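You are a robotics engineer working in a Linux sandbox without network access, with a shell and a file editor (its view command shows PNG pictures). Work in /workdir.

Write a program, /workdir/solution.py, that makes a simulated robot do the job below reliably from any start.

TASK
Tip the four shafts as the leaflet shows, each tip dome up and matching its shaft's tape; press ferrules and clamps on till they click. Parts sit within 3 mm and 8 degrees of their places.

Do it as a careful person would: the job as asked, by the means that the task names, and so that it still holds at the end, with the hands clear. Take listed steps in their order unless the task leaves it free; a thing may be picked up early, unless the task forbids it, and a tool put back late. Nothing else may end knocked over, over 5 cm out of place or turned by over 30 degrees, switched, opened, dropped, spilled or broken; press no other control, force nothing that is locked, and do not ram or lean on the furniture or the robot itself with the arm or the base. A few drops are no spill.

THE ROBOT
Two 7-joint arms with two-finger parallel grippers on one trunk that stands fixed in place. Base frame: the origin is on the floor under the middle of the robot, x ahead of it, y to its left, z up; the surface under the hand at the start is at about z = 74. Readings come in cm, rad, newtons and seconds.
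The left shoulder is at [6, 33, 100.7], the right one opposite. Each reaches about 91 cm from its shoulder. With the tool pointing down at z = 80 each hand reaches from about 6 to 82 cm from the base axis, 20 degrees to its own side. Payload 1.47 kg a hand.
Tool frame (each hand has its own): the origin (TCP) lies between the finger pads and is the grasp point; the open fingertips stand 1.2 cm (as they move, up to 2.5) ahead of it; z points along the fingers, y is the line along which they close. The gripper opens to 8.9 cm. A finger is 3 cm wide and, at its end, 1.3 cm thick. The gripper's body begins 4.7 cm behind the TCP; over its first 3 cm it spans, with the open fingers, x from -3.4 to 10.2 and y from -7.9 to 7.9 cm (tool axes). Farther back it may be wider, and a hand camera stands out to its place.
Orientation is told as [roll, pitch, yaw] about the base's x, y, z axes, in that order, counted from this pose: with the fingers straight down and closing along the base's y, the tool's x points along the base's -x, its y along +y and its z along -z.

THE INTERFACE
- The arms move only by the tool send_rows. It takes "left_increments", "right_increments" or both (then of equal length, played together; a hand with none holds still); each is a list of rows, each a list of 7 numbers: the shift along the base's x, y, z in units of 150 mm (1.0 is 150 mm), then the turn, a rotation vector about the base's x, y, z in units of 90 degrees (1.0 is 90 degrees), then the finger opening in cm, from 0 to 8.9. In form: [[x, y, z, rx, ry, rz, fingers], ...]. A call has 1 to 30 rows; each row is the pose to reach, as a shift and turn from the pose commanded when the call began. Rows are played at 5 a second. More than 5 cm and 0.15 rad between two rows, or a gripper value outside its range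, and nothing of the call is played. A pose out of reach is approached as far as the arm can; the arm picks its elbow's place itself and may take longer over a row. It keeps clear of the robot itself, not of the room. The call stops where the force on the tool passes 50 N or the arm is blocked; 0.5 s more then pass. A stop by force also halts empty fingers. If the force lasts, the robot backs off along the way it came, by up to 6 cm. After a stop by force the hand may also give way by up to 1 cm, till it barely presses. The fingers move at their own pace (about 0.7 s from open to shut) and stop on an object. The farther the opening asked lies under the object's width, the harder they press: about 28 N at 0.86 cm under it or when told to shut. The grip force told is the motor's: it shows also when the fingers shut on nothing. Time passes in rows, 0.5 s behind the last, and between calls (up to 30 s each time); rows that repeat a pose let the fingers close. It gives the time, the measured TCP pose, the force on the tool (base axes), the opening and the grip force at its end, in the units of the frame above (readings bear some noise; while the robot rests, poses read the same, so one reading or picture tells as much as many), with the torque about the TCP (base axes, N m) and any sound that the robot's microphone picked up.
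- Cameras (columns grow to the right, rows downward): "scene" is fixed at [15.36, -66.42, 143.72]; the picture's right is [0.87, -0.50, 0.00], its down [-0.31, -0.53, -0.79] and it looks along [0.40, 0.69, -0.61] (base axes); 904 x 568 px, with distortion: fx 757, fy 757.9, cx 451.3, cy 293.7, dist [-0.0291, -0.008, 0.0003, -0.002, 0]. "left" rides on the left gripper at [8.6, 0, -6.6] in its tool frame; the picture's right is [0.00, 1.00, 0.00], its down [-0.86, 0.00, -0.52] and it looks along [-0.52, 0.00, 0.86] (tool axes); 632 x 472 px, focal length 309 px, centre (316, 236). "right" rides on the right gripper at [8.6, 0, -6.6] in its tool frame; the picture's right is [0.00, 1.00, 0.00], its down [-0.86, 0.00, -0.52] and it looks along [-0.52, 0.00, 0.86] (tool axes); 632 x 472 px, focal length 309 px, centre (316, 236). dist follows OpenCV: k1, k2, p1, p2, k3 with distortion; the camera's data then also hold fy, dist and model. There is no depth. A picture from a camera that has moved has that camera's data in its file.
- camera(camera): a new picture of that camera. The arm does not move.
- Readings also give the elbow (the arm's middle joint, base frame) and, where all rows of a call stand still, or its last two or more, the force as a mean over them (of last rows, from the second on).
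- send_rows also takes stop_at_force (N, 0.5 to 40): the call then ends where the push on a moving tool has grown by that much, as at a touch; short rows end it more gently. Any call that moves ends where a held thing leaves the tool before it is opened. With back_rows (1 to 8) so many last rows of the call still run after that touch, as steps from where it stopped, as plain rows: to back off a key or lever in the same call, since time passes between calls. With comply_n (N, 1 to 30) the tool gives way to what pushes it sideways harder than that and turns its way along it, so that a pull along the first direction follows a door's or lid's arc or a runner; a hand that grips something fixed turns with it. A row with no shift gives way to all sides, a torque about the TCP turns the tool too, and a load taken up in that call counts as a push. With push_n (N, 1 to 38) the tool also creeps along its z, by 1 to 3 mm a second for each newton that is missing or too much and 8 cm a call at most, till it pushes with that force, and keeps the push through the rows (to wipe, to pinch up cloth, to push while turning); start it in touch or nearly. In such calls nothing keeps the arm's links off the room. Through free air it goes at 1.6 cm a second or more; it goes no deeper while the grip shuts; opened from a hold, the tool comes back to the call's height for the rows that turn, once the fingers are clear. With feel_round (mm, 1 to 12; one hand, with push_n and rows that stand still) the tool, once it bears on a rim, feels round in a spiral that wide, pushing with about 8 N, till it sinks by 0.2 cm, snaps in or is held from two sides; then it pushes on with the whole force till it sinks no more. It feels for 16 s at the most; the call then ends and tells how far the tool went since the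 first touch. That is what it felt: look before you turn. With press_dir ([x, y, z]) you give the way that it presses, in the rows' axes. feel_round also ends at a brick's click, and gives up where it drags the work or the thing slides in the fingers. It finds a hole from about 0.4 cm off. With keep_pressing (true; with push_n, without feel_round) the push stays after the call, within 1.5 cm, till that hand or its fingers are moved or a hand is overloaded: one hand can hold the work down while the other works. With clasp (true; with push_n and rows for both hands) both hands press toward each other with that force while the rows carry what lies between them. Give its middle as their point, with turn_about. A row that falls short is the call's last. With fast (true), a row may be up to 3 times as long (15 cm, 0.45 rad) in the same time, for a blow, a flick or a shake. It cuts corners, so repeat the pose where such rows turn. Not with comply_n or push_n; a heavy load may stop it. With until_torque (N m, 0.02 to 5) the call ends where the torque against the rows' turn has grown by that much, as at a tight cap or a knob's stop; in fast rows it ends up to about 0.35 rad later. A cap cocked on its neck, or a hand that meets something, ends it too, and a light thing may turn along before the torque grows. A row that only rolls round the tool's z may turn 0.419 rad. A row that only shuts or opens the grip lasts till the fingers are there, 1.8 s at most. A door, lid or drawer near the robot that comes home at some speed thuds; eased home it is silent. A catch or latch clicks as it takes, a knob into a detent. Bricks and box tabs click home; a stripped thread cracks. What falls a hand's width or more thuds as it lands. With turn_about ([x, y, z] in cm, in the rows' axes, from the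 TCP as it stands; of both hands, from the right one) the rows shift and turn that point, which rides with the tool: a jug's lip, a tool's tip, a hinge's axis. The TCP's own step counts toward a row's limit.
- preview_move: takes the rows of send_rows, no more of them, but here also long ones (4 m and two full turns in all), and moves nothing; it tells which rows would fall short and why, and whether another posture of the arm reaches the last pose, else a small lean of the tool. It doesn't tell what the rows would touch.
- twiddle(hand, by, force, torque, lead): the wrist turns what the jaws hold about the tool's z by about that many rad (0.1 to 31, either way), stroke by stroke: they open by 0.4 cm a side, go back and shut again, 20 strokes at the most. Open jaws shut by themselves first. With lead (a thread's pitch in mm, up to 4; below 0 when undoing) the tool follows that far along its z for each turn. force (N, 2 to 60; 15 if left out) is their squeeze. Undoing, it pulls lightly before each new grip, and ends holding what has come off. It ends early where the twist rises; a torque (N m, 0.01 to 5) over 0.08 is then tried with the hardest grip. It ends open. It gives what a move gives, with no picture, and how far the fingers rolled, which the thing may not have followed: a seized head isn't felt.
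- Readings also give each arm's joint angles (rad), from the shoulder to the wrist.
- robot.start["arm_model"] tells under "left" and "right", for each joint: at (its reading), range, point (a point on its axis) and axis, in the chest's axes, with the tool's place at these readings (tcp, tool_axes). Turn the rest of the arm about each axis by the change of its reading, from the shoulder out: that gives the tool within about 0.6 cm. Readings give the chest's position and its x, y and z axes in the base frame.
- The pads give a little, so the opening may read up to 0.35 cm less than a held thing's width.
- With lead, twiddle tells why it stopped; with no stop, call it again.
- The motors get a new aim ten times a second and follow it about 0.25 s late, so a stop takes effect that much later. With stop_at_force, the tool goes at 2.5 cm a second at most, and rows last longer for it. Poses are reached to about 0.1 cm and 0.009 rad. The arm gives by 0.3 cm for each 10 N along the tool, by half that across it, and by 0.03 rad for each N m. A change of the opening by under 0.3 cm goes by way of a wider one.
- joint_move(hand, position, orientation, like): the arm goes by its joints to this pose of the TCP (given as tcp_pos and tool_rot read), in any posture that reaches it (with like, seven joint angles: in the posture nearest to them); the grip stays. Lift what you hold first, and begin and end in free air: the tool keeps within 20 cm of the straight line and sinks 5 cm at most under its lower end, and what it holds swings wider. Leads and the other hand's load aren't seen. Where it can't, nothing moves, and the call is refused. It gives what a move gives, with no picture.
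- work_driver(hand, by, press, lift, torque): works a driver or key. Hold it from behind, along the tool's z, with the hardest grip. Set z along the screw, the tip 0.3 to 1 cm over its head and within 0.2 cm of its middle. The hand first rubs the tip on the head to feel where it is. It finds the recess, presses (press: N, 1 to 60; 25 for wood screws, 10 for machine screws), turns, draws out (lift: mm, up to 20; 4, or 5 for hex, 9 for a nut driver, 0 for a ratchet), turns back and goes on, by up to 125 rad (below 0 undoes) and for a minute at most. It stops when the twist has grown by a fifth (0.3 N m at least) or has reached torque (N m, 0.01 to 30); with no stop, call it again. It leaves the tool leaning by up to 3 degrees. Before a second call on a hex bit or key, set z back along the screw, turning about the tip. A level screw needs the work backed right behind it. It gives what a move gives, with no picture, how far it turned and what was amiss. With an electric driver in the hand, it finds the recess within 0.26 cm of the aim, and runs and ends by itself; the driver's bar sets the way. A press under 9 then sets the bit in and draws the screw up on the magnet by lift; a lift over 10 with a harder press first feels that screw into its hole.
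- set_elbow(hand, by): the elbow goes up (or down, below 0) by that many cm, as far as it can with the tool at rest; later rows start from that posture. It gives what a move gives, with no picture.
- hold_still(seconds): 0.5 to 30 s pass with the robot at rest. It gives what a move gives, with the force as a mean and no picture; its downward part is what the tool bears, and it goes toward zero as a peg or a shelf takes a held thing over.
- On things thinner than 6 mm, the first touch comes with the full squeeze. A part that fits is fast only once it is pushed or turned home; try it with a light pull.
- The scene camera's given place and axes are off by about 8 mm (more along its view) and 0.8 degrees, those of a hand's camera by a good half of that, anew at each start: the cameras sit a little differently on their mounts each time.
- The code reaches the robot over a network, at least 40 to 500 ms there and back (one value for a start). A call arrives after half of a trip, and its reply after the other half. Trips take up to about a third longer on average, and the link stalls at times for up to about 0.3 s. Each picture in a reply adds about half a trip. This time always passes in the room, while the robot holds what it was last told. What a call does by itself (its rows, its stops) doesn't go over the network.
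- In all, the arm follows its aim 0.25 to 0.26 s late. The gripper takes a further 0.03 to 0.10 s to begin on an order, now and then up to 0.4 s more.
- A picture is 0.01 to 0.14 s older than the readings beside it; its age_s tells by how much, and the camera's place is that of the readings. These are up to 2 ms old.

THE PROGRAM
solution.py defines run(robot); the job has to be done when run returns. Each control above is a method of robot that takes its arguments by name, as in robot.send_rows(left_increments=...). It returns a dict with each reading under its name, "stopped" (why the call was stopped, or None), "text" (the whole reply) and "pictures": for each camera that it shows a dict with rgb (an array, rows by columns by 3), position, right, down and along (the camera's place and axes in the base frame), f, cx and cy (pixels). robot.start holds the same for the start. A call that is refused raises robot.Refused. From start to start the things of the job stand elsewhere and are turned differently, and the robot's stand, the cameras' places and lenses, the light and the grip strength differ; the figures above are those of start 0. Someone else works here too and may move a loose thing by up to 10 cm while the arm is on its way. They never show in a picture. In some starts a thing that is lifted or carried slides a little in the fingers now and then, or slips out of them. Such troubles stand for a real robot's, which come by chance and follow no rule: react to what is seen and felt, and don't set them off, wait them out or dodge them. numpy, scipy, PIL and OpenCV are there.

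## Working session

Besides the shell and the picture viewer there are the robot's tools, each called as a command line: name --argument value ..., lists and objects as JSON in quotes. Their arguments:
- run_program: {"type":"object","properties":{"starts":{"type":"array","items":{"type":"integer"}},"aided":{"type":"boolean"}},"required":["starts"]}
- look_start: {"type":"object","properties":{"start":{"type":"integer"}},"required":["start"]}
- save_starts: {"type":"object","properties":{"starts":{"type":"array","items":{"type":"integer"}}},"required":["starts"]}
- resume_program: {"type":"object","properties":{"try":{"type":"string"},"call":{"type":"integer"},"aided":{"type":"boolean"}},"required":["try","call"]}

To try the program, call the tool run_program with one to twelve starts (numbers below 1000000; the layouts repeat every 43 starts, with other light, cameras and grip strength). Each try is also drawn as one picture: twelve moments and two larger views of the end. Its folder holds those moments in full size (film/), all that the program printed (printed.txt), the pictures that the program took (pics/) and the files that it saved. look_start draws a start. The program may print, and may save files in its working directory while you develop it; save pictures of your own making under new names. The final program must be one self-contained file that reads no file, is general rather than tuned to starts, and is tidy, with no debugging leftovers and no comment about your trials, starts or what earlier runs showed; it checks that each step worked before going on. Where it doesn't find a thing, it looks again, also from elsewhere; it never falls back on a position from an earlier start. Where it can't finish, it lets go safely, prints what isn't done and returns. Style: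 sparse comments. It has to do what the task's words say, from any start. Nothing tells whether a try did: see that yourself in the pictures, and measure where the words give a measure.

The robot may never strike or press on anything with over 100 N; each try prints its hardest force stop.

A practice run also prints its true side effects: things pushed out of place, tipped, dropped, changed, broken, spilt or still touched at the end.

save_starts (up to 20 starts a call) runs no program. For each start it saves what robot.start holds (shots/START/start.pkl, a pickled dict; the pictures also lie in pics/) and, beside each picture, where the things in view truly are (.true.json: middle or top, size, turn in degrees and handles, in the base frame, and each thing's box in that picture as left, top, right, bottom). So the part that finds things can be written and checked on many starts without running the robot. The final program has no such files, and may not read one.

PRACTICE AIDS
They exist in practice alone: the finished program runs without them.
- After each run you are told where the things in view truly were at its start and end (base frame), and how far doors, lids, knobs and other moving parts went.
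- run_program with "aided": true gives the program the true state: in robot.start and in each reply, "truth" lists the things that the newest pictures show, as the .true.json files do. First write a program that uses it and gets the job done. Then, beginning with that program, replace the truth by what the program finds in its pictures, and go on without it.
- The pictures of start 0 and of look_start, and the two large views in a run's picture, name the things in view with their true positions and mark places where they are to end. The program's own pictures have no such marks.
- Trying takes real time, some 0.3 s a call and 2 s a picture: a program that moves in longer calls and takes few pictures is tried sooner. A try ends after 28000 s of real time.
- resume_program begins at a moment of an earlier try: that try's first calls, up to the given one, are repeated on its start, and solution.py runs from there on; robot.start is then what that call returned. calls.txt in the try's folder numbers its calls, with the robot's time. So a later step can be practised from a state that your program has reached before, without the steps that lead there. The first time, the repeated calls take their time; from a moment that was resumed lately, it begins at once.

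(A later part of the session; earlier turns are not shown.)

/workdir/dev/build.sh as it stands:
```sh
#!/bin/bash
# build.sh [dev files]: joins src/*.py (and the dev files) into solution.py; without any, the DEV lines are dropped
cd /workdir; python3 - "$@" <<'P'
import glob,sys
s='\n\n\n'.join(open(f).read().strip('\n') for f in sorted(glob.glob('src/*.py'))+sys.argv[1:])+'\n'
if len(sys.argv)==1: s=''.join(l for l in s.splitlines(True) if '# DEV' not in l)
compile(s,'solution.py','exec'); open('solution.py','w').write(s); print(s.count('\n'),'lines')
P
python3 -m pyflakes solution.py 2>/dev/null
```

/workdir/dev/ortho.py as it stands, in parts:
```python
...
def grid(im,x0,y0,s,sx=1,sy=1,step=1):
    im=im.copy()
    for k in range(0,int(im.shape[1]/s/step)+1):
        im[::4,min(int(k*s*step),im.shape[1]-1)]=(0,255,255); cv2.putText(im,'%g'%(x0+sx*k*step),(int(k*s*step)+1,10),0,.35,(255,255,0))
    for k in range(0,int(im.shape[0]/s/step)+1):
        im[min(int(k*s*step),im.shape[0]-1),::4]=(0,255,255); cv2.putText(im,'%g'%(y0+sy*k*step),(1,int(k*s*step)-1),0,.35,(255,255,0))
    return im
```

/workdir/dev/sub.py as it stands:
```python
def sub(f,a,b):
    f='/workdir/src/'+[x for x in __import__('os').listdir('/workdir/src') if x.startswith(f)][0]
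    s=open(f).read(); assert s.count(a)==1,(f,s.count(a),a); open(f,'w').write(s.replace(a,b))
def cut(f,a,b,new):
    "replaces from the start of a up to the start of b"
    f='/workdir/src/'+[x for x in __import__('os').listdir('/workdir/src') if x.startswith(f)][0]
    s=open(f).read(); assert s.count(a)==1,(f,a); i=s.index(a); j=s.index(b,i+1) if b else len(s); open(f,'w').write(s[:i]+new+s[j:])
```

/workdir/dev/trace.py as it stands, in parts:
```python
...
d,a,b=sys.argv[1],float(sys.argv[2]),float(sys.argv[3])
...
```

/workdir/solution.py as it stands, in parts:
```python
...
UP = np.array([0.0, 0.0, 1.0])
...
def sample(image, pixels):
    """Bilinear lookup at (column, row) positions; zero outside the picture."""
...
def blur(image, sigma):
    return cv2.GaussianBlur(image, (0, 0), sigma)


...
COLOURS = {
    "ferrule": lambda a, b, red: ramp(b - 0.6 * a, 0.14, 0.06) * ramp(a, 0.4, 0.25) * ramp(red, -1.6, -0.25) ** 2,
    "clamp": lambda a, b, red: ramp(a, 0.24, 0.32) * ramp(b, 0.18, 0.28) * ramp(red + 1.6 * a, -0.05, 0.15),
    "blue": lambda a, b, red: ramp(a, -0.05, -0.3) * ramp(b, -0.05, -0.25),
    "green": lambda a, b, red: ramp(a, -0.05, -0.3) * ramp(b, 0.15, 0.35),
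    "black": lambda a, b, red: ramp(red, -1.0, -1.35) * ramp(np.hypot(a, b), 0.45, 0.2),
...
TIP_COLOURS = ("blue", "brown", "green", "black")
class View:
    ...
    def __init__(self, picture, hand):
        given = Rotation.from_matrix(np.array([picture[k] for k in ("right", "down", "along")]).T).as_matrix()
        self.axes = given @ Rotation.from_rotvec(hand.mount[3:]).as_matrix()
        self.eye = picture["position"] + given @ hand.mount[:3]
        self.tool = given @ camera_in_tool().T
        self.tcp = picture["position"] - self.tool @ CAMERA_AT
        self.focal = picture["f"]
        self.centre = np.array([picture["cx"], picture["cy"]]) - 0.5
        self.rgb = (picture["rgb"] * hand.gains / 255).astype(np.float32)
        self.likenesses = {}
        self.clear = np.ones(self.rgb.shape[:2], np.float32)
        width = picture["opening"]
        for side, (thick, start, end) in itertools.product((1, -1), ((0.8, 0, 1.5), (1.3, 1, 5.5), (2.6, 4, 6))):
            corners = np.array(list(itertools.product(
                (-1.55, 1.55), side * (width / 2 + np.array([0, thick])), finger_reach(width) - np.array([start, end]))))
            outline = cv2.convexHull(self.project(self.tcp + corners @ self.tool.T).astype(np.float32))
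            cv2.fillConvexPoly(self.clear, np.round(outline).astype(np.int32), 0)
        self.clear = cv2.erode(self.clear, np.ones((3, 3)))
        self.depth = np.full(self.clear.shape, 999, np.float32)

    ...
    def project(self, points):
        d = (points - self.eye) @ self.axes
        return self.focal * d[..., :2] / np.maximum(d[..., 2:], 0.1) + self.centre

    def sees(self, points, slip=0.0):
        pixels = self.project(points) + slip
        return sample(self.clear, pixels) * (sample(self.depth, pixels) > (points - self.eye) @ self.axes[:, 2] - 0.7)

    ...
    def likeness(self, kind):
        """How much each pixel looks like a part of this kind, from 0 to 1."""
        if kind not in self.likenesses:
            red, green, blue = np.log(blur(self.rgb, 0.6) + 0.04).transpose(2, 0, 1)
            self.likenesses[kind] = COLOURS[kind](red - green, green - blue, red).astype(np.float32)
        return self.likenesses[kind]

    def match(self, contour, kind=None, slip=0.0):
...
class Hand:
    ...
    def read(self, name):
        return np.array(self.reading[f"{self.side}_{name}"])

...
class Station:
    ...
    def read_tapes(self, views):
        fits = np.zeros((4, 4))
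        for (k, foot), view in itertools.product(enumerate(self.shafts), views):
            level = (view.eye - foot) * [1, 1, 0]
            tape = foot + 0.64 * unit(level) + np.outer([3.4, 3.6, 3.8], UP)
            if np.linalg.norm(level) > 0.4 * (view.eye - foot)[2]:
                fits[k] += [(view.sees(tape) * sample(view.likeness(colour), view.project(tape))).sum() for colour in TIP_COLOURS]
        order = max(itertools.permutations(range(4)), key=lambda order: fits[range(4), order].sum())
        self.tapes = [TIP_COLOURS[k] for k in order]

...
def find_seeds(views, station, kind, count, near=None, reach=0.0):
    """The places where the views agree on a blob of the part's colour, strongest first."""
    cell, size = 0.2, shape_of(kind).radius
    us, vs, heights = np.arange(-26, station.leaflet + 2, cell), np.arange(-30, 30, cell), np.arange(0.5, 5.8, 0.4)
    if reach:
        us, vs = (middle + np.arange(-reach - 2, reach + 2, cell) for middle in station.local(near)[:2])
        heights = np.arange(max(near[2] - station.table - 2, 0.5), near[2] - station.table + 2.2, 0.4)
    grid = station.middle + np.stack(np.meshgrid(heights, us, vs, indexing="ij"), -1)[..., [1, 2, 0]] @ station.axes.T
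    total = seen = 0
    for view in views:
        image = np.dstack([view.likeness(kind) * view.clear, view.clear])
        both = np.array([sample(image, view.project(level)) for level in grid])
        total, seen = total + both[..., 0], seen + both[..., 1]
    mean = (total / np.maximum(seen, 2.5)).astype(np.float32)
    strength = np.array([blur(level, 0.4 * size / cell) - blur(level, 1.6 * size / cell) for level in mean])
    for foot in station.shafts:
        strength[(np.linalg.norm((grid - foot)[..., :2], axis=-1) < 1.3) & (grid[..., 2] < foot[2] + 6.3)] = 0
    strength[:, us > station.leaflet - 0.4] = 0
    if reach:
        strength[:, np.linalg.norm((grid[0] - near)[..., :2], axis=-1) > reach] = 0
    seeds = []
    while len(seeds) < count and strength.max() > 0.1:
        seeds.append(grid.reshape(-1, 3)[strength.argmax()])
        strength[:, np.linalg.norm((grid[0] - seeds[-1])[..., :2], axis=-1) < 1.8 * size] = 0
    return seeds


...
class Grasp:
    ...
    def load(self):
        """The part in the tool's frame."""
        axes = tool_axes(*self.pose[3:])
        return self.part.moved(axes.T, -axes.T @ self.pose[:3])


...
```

```bash
cd /workdir; cat > /tmp/edit.py <<'E'
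exec(open('dev/sub.py').read())
sub('b_','''        self.likenesses = {}
''','''        self.latest_likeness = None, None
''')
sub('b_','''        if kind not in self.likenesses:
''','''        if kind != self.latest_likeness[0]:
''')
sub('b_','''            self.likenesses[kind] = COLOURS[kind](red - green, green - blue, red).astype(np.float32)
        return self.likenesses[kind]
''','''            self.latest_likeness = kind, COLOURS[kind](red - green, green - blue, red).astype(np.float32)
        return self.latest_likeness[1]
''')
sub('e_','''        for (k, foot), view in itertools.product(enumerate(self.shafts), views):
''','''        for (j, colour), (k, foot), view in itertools.product(enumerate(TIP_COLOURS), enumerate(self.shafts), views):
''')
sub('e_','''                fits[k] += [(view.sees(tape) * sample(view.likeness(colour), view.project(tape))).sum() for colour in TIP_COLOURS]
''','''                fits[k, j] += (view.sees(tape) * sample(view.likeness(colour), view.project(tape))).sum()
''')
sub('f_','''    grid = station.middle + np.stack(np.meshgrid(heights, us, vs, indexing="ij"), -1)[..., [1, 2, 0]] @ station.axes.T
    total = seen = 0
    for view in views:
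        image = np.dstack([view.likeness(kind) * view.clear, view.clear])
        both = np.array([sample(image, view.project(level)) for level in grid])
        total, seen = total + both[..., 0], seen + both[..., 1]
    mean = (total / np.maximum(seen, 2.5)).astype(np.float32)
    strength = np.array([blur(level, 0.4 * size / cell) - blur(level, 1.6 * size / cell) for level in mean])
    for foot in station.shafts:
        strength[(np.linalg.norm((grid - foot)[..., :2], axis=-1) < 1.3) & (grid[..., 2] < foot[2] + 6.3)] = 0
    strength[:, us > station.leaflet - 0.4] = 0
    if reach:
        strength[:, np.linalg.norm((grid[0] - near)[..., :2], axis=-1) > reach] = 0
    seeds = []
    while len(seeds) < count and strength.max() > 0.1:
        seeds.append(grid.reshape(-1, 3)[strength.argmax()])
        strength[:, np.linalg.norm((grid[0] - seeds[-1])[..., :2], axis=-1) < 1.8 * size] = 0
    return seeds
''','''    ground = station.middle + np.stack(np.meshgrid(us, vs, [0], indexing="ij"), -1)[:, :, 0] @ station.axes.T
    sums = np.zeros((len(heights), len(us), len(vs), 2), np.float32)
    for view in views:
        image = np.dstack([view.likeness(kind) * view.clear, view.clear])
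        for level, height in zip(sums, heights):
            level += sample(image, view.project(ground + height * UP))
    means = sums[..., 0] / np.maximum(sums[..., 1], 2.5)
    strength = np.array([blur(level, 0.4 * size / cell) - blur(level, 1.6 * size / cell) for level in means])

    def away(point):
        return np.linalg.norm((ground - point)[..., :2], axis=-1)

    for foot in station.shafts:
        strength[(heights < 6.3)[:, None, None] & (away(foot) < 1.3)] = 0
    strength[:, us > station.leaflet - 0.4] = 0
    if reach:
        strength[:, away(near) > reach] = 0
    seeds = []
    while len(seeds) < count and strength.max() > 0.1:
        level, i, j = np.unravel_index(strength.argmax(), strength.shape)
        seeds.append(ground[i, j] + heights[level] * UP)
        strength[:, away(seeds[-1]) < 1.8 * size] = 0
    return seeds
''')
E
python3 /tmp/edit.py; dev/build.sh; grep -n "likenesses" src/*.py;  python3 dev/mem.py solution.py runs/037_start123
```

```text
1960 lines
start rss 93 anon 49 peak 93 cpu 0.9
  align rss 162 anon 112 peak 183 cpu 1.4
  align rss 159 anon 108 peak 199 cpu 2.7
  fit_mount rss 159 anon 108 peak 199 cpu 3.5
  spot_rack rss 167 anon 116 peak 199 cpu 5.8
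rack rss 167 anon 116 peak 199 cpu 5.8
  align rss 188 anon 137 peak 233 cpu 8.0
  align rss 205 anon 154 peak 249 cpu 10.7
  fit_mount rss 172 anon 121 peak 249 cpu 11.4
  align rss 177 anon 125 peak 249 cpu 12.5
  align rss 177 anon 125 peak 249 cpu 19.9
  find_seeds rss 249 anon 196 peak 250 cpu 24.1
  find_seeds rss 249 anon 196 peak 250 cpu 30.8
  find_seeds rss 249 anon 196 peak 250 cpu 34.7
  find_seeds rss 249 anon 196 peak 250 cpu 46.7
  find_seeds rss 249 anon 196 peak 250 cpu 51.7
  find_seeds rss 249 anon 196 peak 250 cpu 56.5
ready rss 173 anon 121 peak 250 cpu 60.9
[54.37 -0.03 74.  ] ['black', 'green', 'brown', 'blue'] [-0.35  0.5  -0.02  0.27 -0.08 -0.26]
black [43.69  7.99 75.28] 1 0.88
blue [33.39  3.53 74.3 ] 175 0.77
brown [49.62 -9.31 74.27] 178 0.59
clamp [ 40.32 -14.6   76.21] 0 0.6
clamp [ 31.26 -13.35  76.17] 179 0.6
clamp [44.38  0.99 77.2 ] 0 0.64
clamp [49.66  7.96 76.06] 180 0.62
ferrule [42.27 -4.59 75.87] 1 0.7
ferrule [42.84 12.71 74.94] 179 0.78
ferrule [34.1  15.16 74.92] 180 0.77
ferrule [47.71 15.33 74.94] 180 0.76
green [49.57 -0.49 74.62] 90 0.71
```

```bash
cd /workdir; grep -n "likeness" src/h_* src/i_* src/j_*; cat > /tmp/eq.py <<'E'
import glob,json,numpy as np,cv2
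res=[]
for s in ('/tmp/sol_v7.py','solution.py'):
    G={}; exec(compile(open(s).read(),s,'exec'),G)
    class H: mount=np.array([-.35,.5,-.02,.27/57,-.08/57,-.26/57]); gains=np.ones(3)
    V=[]
    for f in sorted(glob.glob('runs/037_start123/pics/*.png'))[9:17]:
        j=json.load(open(f[:-3]+'json')); V.append(G['View'](dict({k:(np.array(v) if isinstance(v,list) else v) for k,v in j.items()},rgb=cv2.imread(f)[...,::-1].copy(),opening=8.89),H))
    st=G['Station'](np.array([54.37,-.03,74]),1.0); st.read_tapes(V)
    r=[G['find_seeds'](V,st,'ferrule',8),G['find_seeds'](V,st,'clamp',1,np.array([44.4,1,77.2]),2.2),G['find_seeds'](V,st,'black',2,np.array([54.4,-10,82.2]),2.2),G['find_seeds'](V,st,'green',1,np.array([49.5,-.5,74.6]),2.2)]
    res.append(np.array(sum(r,[]))); print(st.tapes,[len(x) for x in r])
print(np.abs(res[0]-res[1]).max())
E
python3 /tmp/eq.py; cp solution.py /tmp/sol_v8.py; rm -rf /tmp/src_v8; cp -r src /tmp/src_v8
```

```text
src/i_handle.py:21:        orange = view.sees(points) * sample(view.likeness("clamp"), view.project(points)) > 0.5
['black', 'green', 'brown', 'blue'] [8, 1, 2, 1]
['black', 'green', 'brown', 'blue'] [8, 1, 2, 1]
0.0
```

run_program --starts '[166,167,176,178,181,184,193,197,200,206]' --aided false

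```text
start 166: the program ran to its end; ended at 2438 s after 1256 calls; force stops 0; side effects: none; picture: runs/038_start166/film.png
truly, at the start (base frame, cm): blue cue tip middle [33.3, 3.5, 74.4], turned -84.0 degrees; brown cue tip middle [49.6, -9.3, 74.4], turned -50.0 degrees; green cue tip middle [49.6, -0.5, 74.7], turned 95.0 degrees; black cue tip middle [43.6, 8.0, 75.4], turned 44.0 degrees; white ferrule middle [34.0, 15.2, 74.9], turned 163.0 degrees; orange tip clamp middle [49.6, 8.0, 76.3], turned -135.0 degrees; white ferrule middle [42.7, 12.7, 74.9], turned -79.0 degrees; orange tip clamp middle [40.3, -14.7, 76.3], turned -113.0 degrees; white ferrule middle [47.6, 15.3, 74.9], turned -150.0 degrees; orange tip clamp middle [31.2, -13.4, 76.3], turned 74.0 degrees; white ferrule middle [42.2, -4.6, 75.9], turned 100.0 degrees; orange tip clamp middle [44.3, 1.0, 77.3], turned 3.0 degrees; brass thumb nut middle [42.3, 19.3, 74.7], turned -90.0 degrees; brass thumb nut middle [38.3, 24.5, 74.7], turned -90.0 degrees; brass thumb nut middle [46.3, 24.5, 74.7], turned -90.0 degrees; black rubber wheel middle [50.3, 19.3, 74.5], turned -90.0 degrees
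truly, at the end (base frame, cm): brown cue tip middle [54.3, 3.5, 82.1], turned 128.0 degrees; green cue tip middle [54.3, -3.5, 82.1], turned 168.0 degrees; black cue tip middle [54.3, -10.6, 82.1], turned -138.0 degrees; orange tip clamp middle [54.3, -3.5, 81.3], turned 45.0 degrees; white ferrule middle [54.3, -3.5, 80.8], turned 10.0 degrees; orange tip clamp middle [54.3, -10.5, 81.3], turned -3.0 degrees; white ferrule middle [54.3, 3.5, 80.8], turned -49.0 degrees; orange tip clamp middle [31.2, -13.4, 76.3], turned 74.0 degrees; white ferrule middle [54.3, -10.5, 80.8], turned 169.0 degrees; orange tip clamp middle [54.3, 3.5, 81.3], turned -177.0 degrees; purple diamond inlay middle [37.8, -46.9, 75.3], turned 100.0 degrees; black bar inlay middle [37.8, -52.1, 75.3], turned -1.0 degrees; black dot inlay middle [37.8, -41.7, 75.3], turned 87.0 degrees; red dot inlay middle [42.3, -49.5, 75.3], turned 82.0 degrees; teal bar inlay middle [42.3, -44.3, 75.3], turned 3.0 degrees; teal lozenge inlay middle [37.8, -36.5, 75.3], turned -82.0 degrees
Going on after trouble: the part is not where it was
Not done: the shaft with the blue tape lacks its ferrule, tip, clamp

start 167: the program ran to its end; ended at 1506 s after 908 calls; force stops 0; side effects: none; picture: runs/038_start167/film.png
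truly, at the start (base frame, cm): blue cue tip middle [34.9, 13.6, 75.7], turned -47.0 degrees; brown cue tip middle [31.8, 16.7, 74.4], turned -116.0 degrees; green cue tip middle [50.2, 20.5, 74.4], turned 124.0 degrees; black cue tip middle [35.0, 23.8, 74.4], turned 95.0 degrees; white ferrule middle [49.5, -4.9, 74.9], turned -40.0 degrees; orange tip clamp middle [44.6, -4.4, 76.3], turned 58.0 degrees; white ferrule middle [34.8, -3.8, 74.9], turned -15.0 degrees; orange tip clamp middle [49.7, 15.1, 77.0], turned 123.0 degrees; white ferrule middle [44.7, 1.5, 75.9], turned -154.0 degrees; orange tip clamp middle [39.7, -4.9, 76.3], turned -65.0 degrees; white ferrule middle [38.9, 12.2, 75.9], turned 173.0 degrees; orange tip clamp middle [44.8, 8.5, 77.3], turned -96.0 degrees; black bar inlay middle [37.8, -10.9, 75.3], turned -6.0 degrees; red arrow inlay middle [42.3, -13.5, 75.3], turned -86.0 degrees; brass thumb nut middle [42.3, 29.3, 74.7], turned -90.0 degrees; purple diamond inlay middle [37.8, -16.1, 75.3], turned 96.0 degrees
truly, at the end (base frame, cm): blue cue tip middle [54.3, 20.5, 82.1], turned -41.0 degrees; brown cue tip middle [54.4, 13.5, 82.1], turned 66.0 degrees; green cue tip middle [54.3, 6.5, 82.1], turned 146.0 degrees; white ferrule middle [54.3, -0.5, 80.8], turned -60.0 degrees; orange tip clamp middle [54.3, -0.5, 81.3], turned -42.0 degrees; white ferrule middle [54.3, 20.5, 80.8], turned -136.0 degrees; orange tip clamp middle [54.3, 20.5, 81.3], turned -141.0 degrees; white ferrule middle [54.3, 6.5, 80.8], turned 7.0 degrees; orange tip clamp middle [54.3, 13.5, 81.3], turned -174.0 degrees; white ferrule middle [54.3, 13.5, 80.8], turned -8.0 degrees; orange tip clamp middle [54.3, 6.5, 81.3], turned 73.0 degrees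; black bar inlay middle [37.8, -42.1, 75.3], turned -1.0 degrees; purple diamond inlay middle [37.8, -36.9, 75.3], turned 100.0 degrees; red dot inlay middle [42.3, -39.5, 75.3], turned 82.0 degrees; black dot inlay middle [37.8, -31.7, 75.3], turned 87.0 degrees; teal bar inlay middle [42.3, -34.3, 75.3], turned 3.0 degrees
Going on after trouble: the grip missed
All four shafts are tipped and clamped.

start 176: the program ran to its end; ended at 1290 s after 799 calls; force stops 0; side effects: none; picture: runs/038_start176/film.png
truly, at the start (base frame, cm): blue cue tip middle [50.1, 5.6, 74.4], turned -88.0 degrees; brown cue tip middle [45.6, 15.0, 74.4], turned 9.0 degrees; green cue tip middle [42.2, 4.4, 75.4], turned -120.0 degrees; black cue tip middle [45.9, 12.0, 74.4], turned -159.0 degrees; white ferrule middle [43.0, -15.1, 74.9], turned 150.0 degrees; orange tip clamp middle [47.9, -3.5, 77.3], turned -90.0 degrees; white ferrule middle [35.2, -15.0, 74.9], turned -93.0 degrees; orange tip clamp middle [40.7, 14.5, 76.3], turned -132.0 degrees; white ferrule middle [32.5, 13.7, 74.9], turned -71.0 degrees; orange tip clamp middle [31.8, -13.8, 76.3], turned -88.0 degrees; white ferrule middle [42.0, -2.4, 75.9], turned 76.0 degrees; orange tip clamp middle [31.9, 8.4, 76.3], turned 94.0 degrees; finished inlay sample middle [59.8, -36.5, 77.4], turned -90.0 degrees; pocketed maple blank middle [50.3, -36.5, 76.4], turned -90.0 degrees; red dot inlay middle [42.3, -33.9, 75.3], turned 91.0 degrees; red arrow inlay middle [42.3, -28.7, 75.3], turned -101.0 degrees
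truly, at the end (base frame, cm): blue cue tip middle [54.2, 10.6, 82.1], turned -87.0 degrees; brown cue tip middle [54.3, 3.5, 82.1], turned 56.0 degrees; green cue tip middle [54.3, -3.5, 82.1], turned -33.0 degrees; black cue tip middle [54.3, -10.5, 82.1], turned -80.0 degrees; white ferrule middle [54.3, -10.5, 80.8], turned -121.0 degrees; orange tip clamp middle [54.3, -10.5, 81.3], turned 90.0 degrees; white ferrule middle [54.3, 10.5, 80.8], turned 8.0 degrees; orange tip clamp middle [54.3, -3.5, 81.3], turned 48.0 degrees; white ferrule middle [54.3, 3.5, 80.8], turned 29.0 degrees; orange tip clamp middle [54.3, 10.5, 81.3], turned 112.0 degrees; white ferrule middle [54.3, -3.5, 80.8], turned 76.0 degrees; orange tip clamp middle [54.3, 3.5, 81.3], turned -83.0 degrees; purple diamond inlay middle [37.8, -46.9, 75.3], turned 100.0 degrees; black bar inlay middle [37.8, -52.1, 75.3], turned -1.0 degrees; black dot inlay middle [37.8, -41.7, 75.3], turned 87.0 degrees; red dot inlay middle [42.3, -49.5, 75.3], turned 82.0 degrees
All four shafts are tipped and clamped.

start 178: the program ran to its end; ended at 5002 s after 1715 calls; force stops 0; side effects: none; picture: runs/038_start178/film.png
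truly, at the start (base frame, cm): blue cue tip middle [39.8, -3.3, 74.4], turned 103.0 degrees; brown cue tip middle [22.6, 20.7, 74.4], turned 104.0 degrees; green cue tip middle [39.7, 5.4, 74.4], turned -31.0 degrees; black cue tip middle [23.1, -0.6, 74.4], turned -178.0 degrees; white ferrule middle [51.9, 11.7, 74.9], turned -31.0 degrees; orange tip clamp middle [28.7, -10.0, 76.3], turned 114.0 degrees; white ferrule middle [31.1, 15.4, 75.9], turned 116.0 degrees; orange tip clamp middle [33.6, 4.9, 77.3], turned 89.0 degrees; white ferrule middle [27.6, 11.1, 75.9], turned 38.0 degrees; orange tip clamp middle [33.1, 20.0, 76.3], turned -41.0 degrees; white ferrule middle [40.8, -11.0, 74.9], turned 11.0 degrees; orange tip clamp middle [34.9, -10.7, 76.3], turned 3.0 degrees; red arrow inlay middle [32.3, -18.5, 75.3], turned -86.0 degrees; black bar inlay middle [27.8, -15.9, 75.3], turned -6.0 degrees; black rubber wheel middle [40.3, 24.3, 74.5], turned -90.0 degrees; brass thumb nut middle [36.3, 29.5, 74.7], turned -90.0 degrees
truly, at the end (base frame, cm): blue cue tip middle [39.8, -3.3, 74.4], turned 103.0 degrees; brown cue tip middle [44.3, 8.5, 82.1], turned -170.0 degrees; green cue tip middle [44.3, 1.5, 82.1], turned -34.0 degrees; black cue tip middle [44.3, -5.6, 82.1], turned 5.0 degrees; white ferrule middle [44.3, -5.5, 80.8], turned -31.0 degrees; orange tip clamp middle [28.7, -10.0, 76.3], turned 114.0 degrees; white ferrule middle [44.3, 1.5, 80.8], turned 15.0 degrees; orange tip clamp middle [44.3, 1.5, 81.3], turned -91.0 degrees; white ferrule middle [44.3, 8.5, 80.8], turned -82.0 degrees; orange tip clamp middle [44.3, 8.5, 81.3], turned 145.0 degrees; white ferrule middle [40.8, -11.0, 74.9], turned 11.0 degrees; orange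 tip clamp middle [44.3, -5.5, 81.3], turned 94.0 degrees; black bar inlay middle [27.8, -47.1, 75.3], turned -1.0 degrees; red dot inlay middle [32.3, -44.5, 75.3], turned 82.0 degrees; purple diamond inlay middle [27.8, -41.9, 75.3], turned 100.0 degrees; teal bar inlay middle [32.3, -39.3, 75.3], turned 3.0 degrees
Going on after trouble: the hand met something
Going on after trouble: the hand met something
Going on after trouble: the hand met something
Going on after trouble: the hand met something
Going on after trouble: the hand met something
Going on after trouble: the hand met something
Going on after trouble: the hand met something
Going on after trouble: the hand met something
Going on after trouble: the fingers met something
Going on after trouble: the hand met something
Going on after trouble: the hand met something
Going on after trouble: the hand met something
Not done: the shaft with the blue tape lacks its ferrule, tip, clamp

start 181: the program ran to its end; ended at 1186 s after 773 calls; force stops 0; side effects: none; picture: runs/038_start181/film.png
truly, at the start (base frame, cm): blue cue tip middle [26.7, 0.6, 75.4], turned 170.0 degrees; brown cue tip middle [20.5, -2.7, 74.4], turned -119.0 degrees; green cue tip middle [34.3, -13.4, 75.4], turned -151.0 degrees; black cue tip middle [22.7, -10.1, 74.4], turned 37.0 degrees; white ferrule middle [27.8, -25.3, 74.9], turned 132.0 degrees; orange tip clamp middle [30.9, -0.1, 77.3], turned -177.0 degrees; white ferrule middle [49.9, -10.5, 74.9], turned 81.0 degrees; orange tip clamp middle [27.9, 5.3, 76.3], turned 64.0 degrees; white ferrule middle [33.7, -9.2, 75.9], turned 149.0 degrees; orange tip clamp middle [32.8, 4.3, 76.3], turned -55.0 degrees; white ferrule middle [29.1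, -6.0, 75.9], turned 42.0 degrees; orange tip clamp middle [36.1, -24.8, 76.3], turned -144.0 degrees; black rubber wheel middle [48.3, 9.3, 74.5], turned -90.0 degrees; red axle cap middle [54.3, 15.1, 74.5], turned -90.0 degrees; black rubber wheel middle [44.3, 14.5, 74.5], turned -90.0 degrees; black rubber wheel middle [40.3, 9.3, 74.5], turned -90.0 degrees
truly, at the end (base frame, cm): white ferrule middle [44.3, 0.5, 80.8], turned -67.0 degrees; orange tip clamp middle [44.3, -13.5, 81.3], turned -17.0 degrees; white ferrule middle [44.3, -20.5, 80.8], turned 81.0 degrees; orange tip clamp middle [44.3, 0.5, 81.3], turned -101.0 degrees; white ferrule middle [44.3, -13.5, 80.8], turned -41.0 degrees; orange tip clamp middle [44.3, -6.5, 81.3], turned 125.0 degrees; white ferrule middle [44.3, -6.5, 80.8], turned -137.0 degrees; orange tip clamp middle [44.3, -20.5, 81.3], turned -33.0 degrees; teal bar inlay middle [32.3, -49.1, 75.3], turned -10.0 degrees; teal lozenge inlay middle [27.8, -46.5, 75.3], turned -82.0 degrees; black dot inlay middle [27.8, -51.7, 75.3], turned 87.0 degrees; red dot inlay middle [32.3, -43.9, 75.3], turned 91.0 degrees; pocketed maple blank middle [40.3, -46.5, 76.4], turned -90.0 degrees; teal bar inlay middle [32.3, -54.3, 75.3], turned 3.0 degrees; black dot inlay middle [27.8, -41.3, 75.3], turned 86.0 degrees; felt-topped inlay board middle [30.1, -46.5, 74.3], turned -90.0 degrees
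Going on after trouble: a move was stopped: out of reach
All four shafts are tipped and clamped.

start 184: the program ran to its end; ended at 1025 s after 603 calls; force stops 0; side effects: none; picture: runs/038_start184/film.png
truly, at the start (base frame, cm): blue cue tip middle [34.3, -4.4, 75.4], turned 136.0 degrees; brown cue tip middle [26.3, -16.0, 74.4], turned 115.0 degrees; green cue tip middle [33.7, 4.3, 74.4], turned 114.0 degrees; black cue tip middle [28.0, -1.7, 74.4], turned 81.0 degrees; white ferrule middle [56.6, -15.6, 74.9], turned -56.0 degrees; orange tip clamp middle [26.5, -8.9, 76.3], turned 33.0 degrees; white ferrule middle [41.2, -10.6, 75.9], turned 6.0 degrees; orange tip clamp middle [28.6, 4.5, 76.3], turned 135.0 degrees; white ferrule middle [38.4, -3.6, 75.9], turned -56.0 degrees; orange tip clamp middle [40.5, -24.7, 76.3], turned -70.0 degrees; white ferrule middle [55.4, -7.9, 74.9], turned -178.0 degrees; orange tip clamp middle [29.0, -24.7, 76.3], turned 140.0 degrees; brass thumb nut middle [37.3, 9.3, 74.7], turned -90.0 degrees; brass thumb nut middle [41.3, 14.5, 74.7], turned -90.0 degrees; brass thumb nut middle [33.3, 14.5, 74.7], turned -90.0 degrees; black rubber wheel middle [45.3, 9.3, 74.5], turned -90.0 degrees
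truly, at the end (base frame, cm): blue cue tip middle [49.3, 0.4, 82.1], turned -42.0 degrees; brown cue tip middle [49.3, -6.5, 82.1], turned -78.0 degrees; green cue tip middle [49.3, -13.5, 82.1], turned -63.0 degrees; black cue tip middle [49.3, -20.5, 82.1], turned -100.0 degrees; white ferrule middle [49.3, -20.5, 80.8], turned -27.0 degrees; orange tip clamp middle [49.3, -6.5, 81.3], turned -127.0 degrees; white ferrule middle [49.3, -13.5, 80.8], turned 106.0 degrees; orange tip clamp middle [49.3, 0.5, 81.3], turned -46.0 degrees; white ferrule middle [49.3, 0.5, 80.8], turned 124.0 degrees; orange tip clamp middle [49.3, -20.5, 81.3], turned 39.0 degrees; white ferrule middle [49.3, -6.5, 80.8], turned -158.0 degrees; orange tip clamp middle [49.3, -13.5, 81.3], turned -150.0 degrees; teal lozenge inlay middle [32.8, -46.5, 75.3], turned -82.0 degrees; black dot inlay middle [32.8, -51.7, 75.3], turned 87.0 degrees; black dot inlay middle [32.8, -41.3, 75.3], turned 86.0 degrees; teal bar inlay middle [37.3, -49.1, 75.3], turned -10.0 degrees
All four shafts are tipped and clamped.

start 193: the program ran to its end; ended at 1028 s after 702 calls; force stops 0; side effects: none; picture: runs/038_start193/film.png
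truly, at the start (base frame, cm): blue cue tip middle [33.9, 10.7, 75.4], turned 1.0 degrees; brown cue tip middle [38.2, 20.2, 74.4], turned -127.0 degrees; green cue tip middle [22.5, 15.1, 74.4], turned -107.0 degrees; black cue tip middle [21.9, 10.4, 74.4], turned -77.0 degrees; white ferrule middle [24.5, -0.6, 75.9], turned 96.0 degrees; orange tip clamp middle [39.9, 13.8, 76.3], turned 151.0 degrees; white ferrule middle [50.7, -0.2, 74.9], turned -134.0 degrees; orange tip clamp middle [39.7, -7.4, 76.3], turned -109.0 degrees; white ferrule middle [28.2, -8.9, 74.9], turned -174.0 degrees; orange tip clamp middle [22.2, -9.5, 76.3], turned -45.0 degrees; white ferrule middle [31.3, 17.7, 74.9], turned -153.0 degrees; orange tip clamp middle [34.0, -10.4, 76.3], turned 165.0 degrees; black rubber wheel middle [40.3, 24.3, 74.5], turned -90.0 degrees; brass thumb nut middle [32.3, 24.3, 74.7], turned -90.0 degrees; brass thumb nut middle [36.3, 29.5, 74.7], turned -90.0 degrees; black rubber wheel middle [48.3, 24.3, 74.5], turned -90.0 degrees
truly, at the end (base frame, cm): blue cue tip middle [44.4, 15.5, 82.1], turned -38.0 degrees; brown cue tip middle [44.3, 8.5, 82.1], turned 151.0 degrees; green cue tip middle [44.3, 1.5, 82.1], turned 79.0 degrees; black cue tip middle [44.3, -5.5, 82.1], turned 101.0 degrees; white ferrule middle [44.3, 15.5, 80.8], turned -83.0 degrees; orange tip clamp middle [44.3, 1.5, 81.3], turned -30.0 degrees; white ferrule middle [44.3, -5.5, 80.8], turned -149.0 degrees; orange tip clamp middle [44.3, -5.5, 81.3], turned 71.0 degrees; white ferrule middle [44.3, 1.5, 80.8], turned 76.0 degrees; orange tip clamp middle [44.3, 15.5, 81.3], turned -155.0 degrees; white ferrule middle [44.3, 8.5, 80.8], turned 117.0 degrees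; orange tip clamp middle [44.3, 8.5, 81.3], turned 75.0 degrees; black bar inlay middle [27.8, -47.1, 75.3], turned -1.0 degrees; red dot inlay middle [32.3, -44.5, 75.3], turned 82.0 degrees; purple diamond inlay middle [27.8, -41.9, 75.3], turned 100.0 degrees; teal bar inlay middle [32.3, -39.3, 75.3], turned 3.0 degrees
Going on after trouble: the part is not where it was
All four shafts are tipped and clamped.

start 197: the program ran to its end; ended at 989 s after 603 calls; force stops 0; side effects: none; picture: runs/038_start197/film.png
truly, at the start (base frame, cm): blue cue tip middle [32.4, -1.1, 74.4], turned 93.0 degrees; brown cue tip middle [36.8, 2.9, 74.4], turned 120.0 degrees; green cue tip middle [31.2, 6.0, 74.4], turned 18.0 degrees; black cue tip middle [49.4, 4.7, 74.4], turned -120.0 degrees; white ferrule middle [41.4, 2.2, 74.9], turned -106.0 degrees; orange tip clamp middle [33.0, -9.7, 76.3], turned 171.0 degrees; white ferrule middle [40.1, -3.3, 75.9], turned -35.0 degrees; orange tip clamp middle [32.0, -24.0, 76.3], turned 165.0 degrees; white ferrule middle [45.4, -4.9, 75.9], turned -168.0 degrees; orange tip clamp middle [45.0, -20.4, 77.3], turned 34.0 degrees; white ferrule middle [30.8, -20.3, 74.9], turned 47.0 degrees; orange tip clamp middle [32.5, -14.8, 76.3], turned -92.0 degrees; black bar inlay middle [37.8, -30.9, 75.3], turned -6.0 degrees; brass thumb nut middle [46.3, 14.5, 74.7], turned -90.0 degrees; brass thumb nut middle [42.3, 9.3, 74.7], turned -90.0 degrees; red arrow inlay middle [42.3, -33.5, 75.3], turned -86.0 degrees
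truly, at the end (base frame, cm): blue cue tip middle [54.3, 0.5, 82.1], turned -72.0 degrees; brown cue tip middle [54.3, -6.5, 82.1], turned -33.0 degrees; black cue tip middle [54.3, -20.5, 82.1], turned 57.0 degrees; white ferrule middle [54.3, -6.5, 80.8], turned 95.0 degrees; orange tip clamp middle [54.3, -13.5, 81.3], turned -9.0 degrees; white ferrule middle [54.3, -13.5, 80.8], turned 115.0 degrees; orange tip clamp middle [54.3, 0.5, 81.3], turned 165.0 degrees; white ferrule middle [54.3, -20.5, 80.8], turned 2.0 degrees; orange tip clamp middle [54.3, -20.5, 81.3], turned -146.0 degrees; white ferrule middle [54.3, 0.5, 80.8], turned 107.0 degrees; orange tip clamp middle [54.3, -6.5, 81.3], turned 107.0 degrees; teal lozenge inlay middle [37.8, -46.5, 75.3], turned -82.0 degrees; black dot inlay middle [37.8, -51.7, 75.3], turned 87.0 degrees; black dot inlay middle [37.8, -41.3, 75.3], turned 86.0 degrees; purple diamond inlay middle [37.8, -56.9, 75.3], turned 100.0 degrees; teal bar inlay middle [42.3, -49.1, 75.3], turned -10.0 degrees
All four shafts are tipped and clamped.

start 200: the program ran to its end; ended at 2064 s after 1049 calls; force stops 0; side effects: none; picture: runs/038_start200/film.png
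truly, at the start (base frame, cm): blue cue tip middle [31.1, 1.4, 75.4], turned -49.0 degrees; brown cue tip middle [32.2, -12.7, 74.4], turned -5.0 degrees; green cue tip middle [20.8, -6.3, 74.4], turned 26.0 degrees; black cue tip middle [27.4, 5.4, 75.7], turned 144.0 degrees; white ferrule middle [34.8, 14.7, 74.9], turned 91.0 degrees; orange tip clamp middle [28.2, -8.9, 77.3], turned -132.0 degrees; white ferrule middle [26.2, 15.7, 74.9], turned -74.0 degrees; orange tip clamp middle [38.1, 4.7, 77.3], turned 77.0 degrees; white ferrule middle [31.9, 12.4, 74.6], turned 180.0 degrees; orange tip clamp middle [36.5, -14.5, 75.0], turned -180.0 degrees; white ferrule middle [20.9, 10.5, 74.9], turned 116.0 degrees; orange tip clamp middle [23.1, 2.7, 76.3], turned 134.0 degrees; red arrow inlay middle [32.3, -23.5, 75.3], turned -86.0 degrees; red arrow inlay middle [32.3, -28.7, 75.3], turned -101.0 degrees; black bar inlay middle [27.8, -20.9, 75.3], turned -6.0 degrees; brass thumb nut middle [36.3, 24.5, 74.7], turned -90.0 degrees
truly, at the end (base frame, cm): blue cue tip middle [44.4, 10.5, 82.1], turned -162.0 degrees; brown cue tip middle [44.3, 3.4, 82.1], turned -101.0 degrees; green cue tip middle [44.3, -3.5, 82.1], turned -171.0 degrees; white ferrule middle [44.3, 10.5, 80.8], turned -131.0 degrees; white ferrule middle [44.3, -3.5, 80.8], turned 16.0 degrees; orange tip clamp middle [44.3, -3.5, 81.3], turned -101.0 degrees; white ferrule middle [44.3, 3.5, 80.8], turned 157.0 degrees; orange tip clamp middle [44.3, 10.5, 81.3], turned -31.0 degrees; orange tip clamp middle [44.3, 3.5, 81.3], turned -56.0 degrees; purple diamond inlay middle [27.8, -46.9, 75.3], turned 100.0 degrees; red dot inlay middle [32.3, -49.5, 75.3], turned 82.0 degrees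; teal bar inlay middle [32.3, -44.3, 75.3], turned 3.0 degrees; black bar inlay middle [27.8, -52.1, 75.3], turned -1.0 degrees; black dot inlay middle [27.8, -41.7, 75.3], turned 87.0 degrees; slotted wheel arm middle [27.9, 53.2, 75.4], turned -95.0 degrees; teal bar inlay middle [32.3, -39.1, 75.3], turned -10.0 degrees
Going on after trouble: the part is not where it was
All four shafts are tipped and clamped.

start 206: the program ran to its end; ended at 1020 s after 676 calls; force stops 0; side effects: none; picture: runs/038_start206/film.png
truly, at the start (base frame, cm): blue cue tip middle [22.9, 8.4, 74.4], turned 28.0 degrees; brown cue tip middle [33.1, 3.6, 75.4], turned 59.0 degrees; green cue tip middle [29.4, 9.6, 75.4], turned 163.0 degrees; black cue tip middle [24.3, 16.5, 74.4], turned -124.0 degrees; white ferrule middle [25.9, 19.9, 74.9], turned -145.0 degrees; orange tip clamp middle [21.7, 1.7, 76.3], turned -146.0 degrees; white ferrule middle [32.2, -4.0, 75.9], turned -5.0 degrees; orange tip clamp middle [37.3, 1.2, 77.3], turned 33.0 degrees; white ferrule middle [34.4, 19.4, 74.9], turned -82.0 degrees; orange tip clamp middle [28.5, -5.1, 77.3], turned -55.0 degrees; white ferrule middle [23.2, -8.4, 74.9], turned -82.0 degrees; orange tip clamp middle [40.3, 21.0, 76.3], turned 83.0 degrees; tipping leaflet middle [67.1, -9.9, 87.3], turned -93.0 degrees; black rubber wheel middle [40.3, 24.3, 74.5], turned -90.0 degrees; brass thumb nut middle [36.3, 29.5, 74.7], turned -90.0 degrees; brass thumb nut middle [32.3, 24.3, 74.7], turned -90.0 degrees
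truly, at the end (base frame, cm): blue cue tip middle [44.4, 15.5, 82.1], turned -148.0 degrees; brown cue tip middle [44.3, 8.5, 82.1], turned -125.0 degrees; green cue tip middle [44.3, 1.5, 82.1], turned 4.0 degrees; black cue tip middle [44.3, -5.5, 82.1], turned 55.0 degrees; white ferrule middle [44.3, 8.5, 80.8], turned 145.0 degrees; orange tip clamp middle [44.3, 15.5, 81.3], turned 24.0 degrees; white ferrule middle [44.3, -5.5, 80.8], turned -165.0 degrees; orange tip clamp middle [44.3, -5.5, 81.3], turned -151.0 degrees; white ferrule middle [44.3, 1.5, 80.8], turned -82.0 degrees; orange tip clamp middle [44.3, 1.5, 81.3], turned 125.0 degrees; white ferrule middle [44.3, 15.5, 80.8], turned -131.0 degrees; orange tip clamp middle [44.3, 8.5, 81.3], turned -47.0 degrees; black bar inlay middle [27.8, -47.1, 75.3], turned -1.0 degrees; red dot inlay middle [32.3, -44.5, 75.3], turned 82.0 degrees; purple diamond inlay middle [27.8, -41.9, 75.3], turned 100.0 degrees; teal bar inlay middle [32.3, -39.3, 75.3], turned 3.0 degrees
Going on after trouble: a move was stopped: out of reach
All four shafts are tipped and clamped.
```

```bash
cd /workdir; python3 dev/verify.py /tmp/a.png runs/038_start167:54.3:10 runs/038_start176:54.3:0 runs/038_start181:44.3:-10 runs/038_start184:49.3:-10;  python3 dev/verify.py /tmp/b.png runs/038_start193:44.3:5 runs/038_start197:54.3:-10 runs/038_start200:44.3:0 runs/038_start206:44.3:5; python3 -c "
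import cv2,numpy as np
cv2.imwrite('/tmp/a.png',np.vstack([cv2.imread('/tmp/a.png'),cv2.imread('/tmp/b.png')]))"; cat dev/trace.py; cat src/i_handle.py
```

```text
import sys,glob,json,numpy as np
d,a,b=sys.argv[1],float(sys.argv[2]),float(sys.argv[3])
calls=[l.split() for l in open(d+'/calls.txt')]
files=sorted([f for f in glob.glob(d+'/pics/*.json') if not f.split('/')[-1].startswith('000_')],key=lambda f:int(f.split('/')[-1].split('_')[0]))
cams=[i for i,c in enumerate(calls) if c[3]=='camera']
c_,s_=np.cos(np.radians(31.1)),np.sin(np.radians(31.1)); M=np.array([[0,1,0],[-c_,0,-s_],[-s_,0,c_]]).T
last=0
for i,f in zip(cams,files):
    t=float(calls[i][1]); c=json.load(open(f))
    T=np.array([c['right'],c['down'],c['along']]).T@M.T; tcp=np.array(c['position'])-T@[8.6,0,-6.6]
    if a<=t<=b: print(''.join(x[3][0] for x in calls[last:i]).ljust(34),i+1,t,f.split('/')[-1][:-5],tcp.round(1),round((np.degrees(np.arctan2(T[1,1],T[0,1]))-90)%360),round(np.degrees(np.arctan2(-T[2,0],-T[2,2]))))
    last=i+1
def sight_part(view, part, reach):
    """Where the view shows a part of known height and attitude, and how surely."""
    def score(shifts):
        return shape_score([view], part.shape, part.centre + shifts, part.axis, part.kind) - 0.02 * (shifts ** 2).sum(1) / reach ** 2

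    shift, value = max((maximise(score, np.zeros(3), [spread, spread, 0], 10) for spread in (reach / 3, reach)), key=lambda fit: fit[1])
    return part.centre + shift, value


class Handler(Planner):
    """Takes parts and sets them down."""

    def is_intruded(self, view, pose):
        """Whether a clamp that is not known of shows where the hand is about to go."""
        points = np.vstack([finger_points(pose, self.hand.width + 1)[::5], body_points(pose)])
        points = points[points[:, 2] < self.station.table + LAYER - 0.6]
        if len(points) < 20 or any(np.linalg.norm(place - pose[:3]) < 2 for place in self.alarms):
            return False
        known = [part.solid() for part in self.parts] + self.station.shaft_solids()
        hidden = np.min([Solid(box.centre, box.half + 0.4, box.axes).hit(view.eye, points - view.eye) for box in known], 0) < 999
        orange = view.sees(points) * sample(view.likeness("clamp"), view.project(points)) > 0.5
        note("  intruder", round((orange & ~hidden).mean(), 3))  # DEV
        return (orange & ~hidden).mean() > 0.03

    def approach(self, pose, height):
        """Comes down on the pose as far as this height over it, watching and feeling for things in the way."""
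        hand = self.hand
        self.travel(self.above(pose))
        if self.is_intruded(hand.look(), pose):
            self.alarms.append(pose[:3])
            raise Trouble("something has come in the way")
        hand.trim()
        hand.move([[*pose[:2], *hand.pose[2:]]], hold=0)
        if hand.pose[2] > pose[2] + height + 0.1 and hand.lower(hand.pose[2] - pose[2] - height, step=0.5):
            raise Trouble("the hand met something")

    def take(self, grasp):
        """Grips the part and lifts it a little."""
        hand, part = self.hand, grasp.part
        found_again = among(part, [failed.part for failed in self.blocked])
        self.blocked.append(grasp)
        self.open_to(grasp.opening)
        self.approach(grasp.pose, 2 * drop(part.shape, part.axis) - grasp.gap + 0.6)
        view = hand.look()
        view.hide_behind(self.station.blinds())
        centre, score = sight_part(view, part, 0.3)
        note("hover", centre - part.centre, round(score, 2), view.tcp - hand.pose[:3], truth_near(part.centre))  # DEV
        if score < min(0.25, 0.45 * part.score) or np.linalg.norm(centre - part.centre) > 0.6:
            if not found_again and view.sees(part.skin()).mean() > 0.5:
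                raise Trouble("the part is not where it was")
            centre = part.centre
        hand.shift([*(grasp.pose[:3] + centre - part.centre - view.tcp)[:2], -0.2], hold=0)
        hand.trim()
        if hand.lower(hand.pose[2] - grasp.pose[2], step=0.3):
            if hand.pose[2] > grasp.pose[2] + 0.4:
                raise Trouble("the fingers met something")
            hand.shift(0.1 * UP)
        width = hand.grip(grasp.width - (0.9 if part.shape is FERRULE else 0.6))
        note("  grip", width, hand.read("gripper_force"), hand.read("force"), round(hand.read("tcp_pos")[2] - grasp.pose[2], 2))  # DEV
        if abs(width - grasp.width + 0.05) > 0.25 or hand.read("gripper_force") < 6:
            hand.grip(grasp.opening)
            raise Trouble("the grip missed")
        self.blocked.pop()
        self.parts.remove(part)
        hand.grasp, hand.held_width, hand.snapped = grasp, width, False
        hand.shift(1.5 * UP, step=0.5, hold=0)
        self.check_hold()

    def holds(self):
        return self.hand.grasp is not None and self.hand.opening > self.hand.held_width - 0.25

    def check_hold(self):
        if not self.holds():
            raise Trouble("the part slipped out")

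    def let_go(self, rise):
        hand = self.hand
        hand.grip(hand.held_width + 0.4)
        hand.grip(hand.held_width + 1.2)
        hand.grasp = None
        hand.shift(rise * UP, step=1.0, hold=0)

    def set_down(self, planned=None):
        """Puts the held part on a free spot."""
        hand, solids = self.hand, self.solids()
        others = itertools.islice(self.places(hand.grasp, solids, self.free_spots(solids)), 0, 600, 15)
        occupied = []
        for pose, laid in itertools.chain([planned] if planned else [], others):
            if any(np.linalg.norm(laid.centre - spot) < 4 for spot in occupied) or not self.try_travel(self.above(pose)):
                continue
            self.check_hold()
            hand.trim()
            if not hand.lower(hand.pose[2] - pose[2] - 0.8, step=0.5):
                hand.lower(1.4)
            note("  set down", hand.pose - pose)  # DEV
            if hand.pose[2] < pose[2] + 1.0 or len(occupied) > 1:
                hand.shift(0.1 * UP, hold=0)
                self.parts.append(laid)
                self.let_go(2 * laid.shape.half + 1)
                return
            occupied.append(laid.centre)
        raise Trouble("no place to set the part down")

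    def move_part(self, part, limit, shun=()):
        """Sets the part down on a free spot, nearer to upright if that can be done; False if no way was found."""
        plan = part.lean > 10 and self.plan_move(part, True, CLEAN, shun) or self.plan_move(part, False, limit, shun)
        if plan:
            self.take(plan[0])
            self.set_down(plan[1])
        return bool(plan)

    def slide_board(self, part, helps):
        """Draws the board by its ridge a little away from a part beside it, to where helps() holds; False if there is no such place."""
        hand, station = self.hand, self.station
        shift = self.plan_slide(helps) if part.bottom < station.table + 0.5 else None
        if shift is None:
            return False
        ridge = station.board_solids()[1]
        solids, options = [solid for solid in self.solids() if not np.allclose(solid.centre, ridge.centre)], []
        for v, flip in itertools.product(np.arange(-8, 8.1, 1), (0, 180)):
            piece = Part("ridge", station.on_board(RIDGE_AT + [0, v, 0]), UP, 0)
            grasp = Grasp(piece, hand.unwound(station.board[3] + 90 + flip), 0, 0, 0.1, 1.5, width=2 * RIDGE_HALF[0])
            options.append((0.1 * abs(v) + awkward(hand, grasp.pose[3]), grasp))
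        grasp = self.first_in_reach(cheapest(options, lambda grasp: self.crowding(grasp.pose, grasp.opening, grasp.part.centre - 0.35 * UP, solids)))
        if not grasp:
            raise Trouble("no way to grip the board")
        self.open_to(grasp.opening)
        self.approach(grasp.pose, 0)
        width = hand.grip(grasp.width - 0.6)
        note("slide", shift, width, hand.read("force"))  # DEV
        if abs(width - grasp.width) < 0.3:
            station.slid = station.slid + shift
            hand.follow([hand.pose + [*shift, 0, 0]], step=0.2, stop_at_force=12)
        hand.grip(grasp.opening)
        self.survey()
        return True

    def make_room(self, part):
        """Moves a neighbouring part or the board out of the fingers' way; False if that would not help."""
        station, others = self.station, [other for other in self.parts if other is not part]
        if self.can_grip(part, self.solids(part)):
            return False
        if not self.can_grip(part, station.solids()):
            return self.slide_board(part, lambda: self.can_grip(part, station.solids()))
        near = sorted(others, key=lambda other: clearance(other.skin(), [part.solid()], 20))[:4]
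        helpful = [other for other in near if self.can_grip(part, station.solids() + [third.solid() for third in near if third is not other])]
        shun = [Solid(part.centre, [5, 5, 8], rounded=True)]
        for other in helpful + [other for other in near if other not in helpful and clearance(other.skin(), shun) < 0]:
            note("make room", other.kind, other.centre)  # DEV
            if not self.inspect(other):
                raise Trouble("a part is not where it was")
            if self.move_part(other, BOLD, shun):
                return True
        return False

    def pinch_out(self, part):
        """Lifts a part that no proper hold can reach into the open, along with what is next to it; False if no way was found."""
        hand, grasp = self.hand, self.first_in_reach(self.rough_grasps(part))
        if not grasp:
            return self.slide_board(part, lambda: any(self.rough_grasps(part)))
        self.blocked.append(grasp)
        self.open_to(grasp.opening)
        self.approach(grasp.pose, 0)
        while hand.width > 1 and hand.read("gripper_force") < 10:
            hand.grip(hand.width - 0.35)
            note("  pinch", hand.width, hand.opening, hand.read("gripper_force"), hand.read("force"))  # DEV
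        if hand.read("gripper_force") < 6:
            raise Trouble("the grip missed")
        hand.grasp, hand.held_width, hand.snapped = grasp, hand.opening, False
        hand.shift(1.5 * UP, step=0.3, hold=3)
        self.check_hold()
        self.set_down()
        self.survey()
        return True
```

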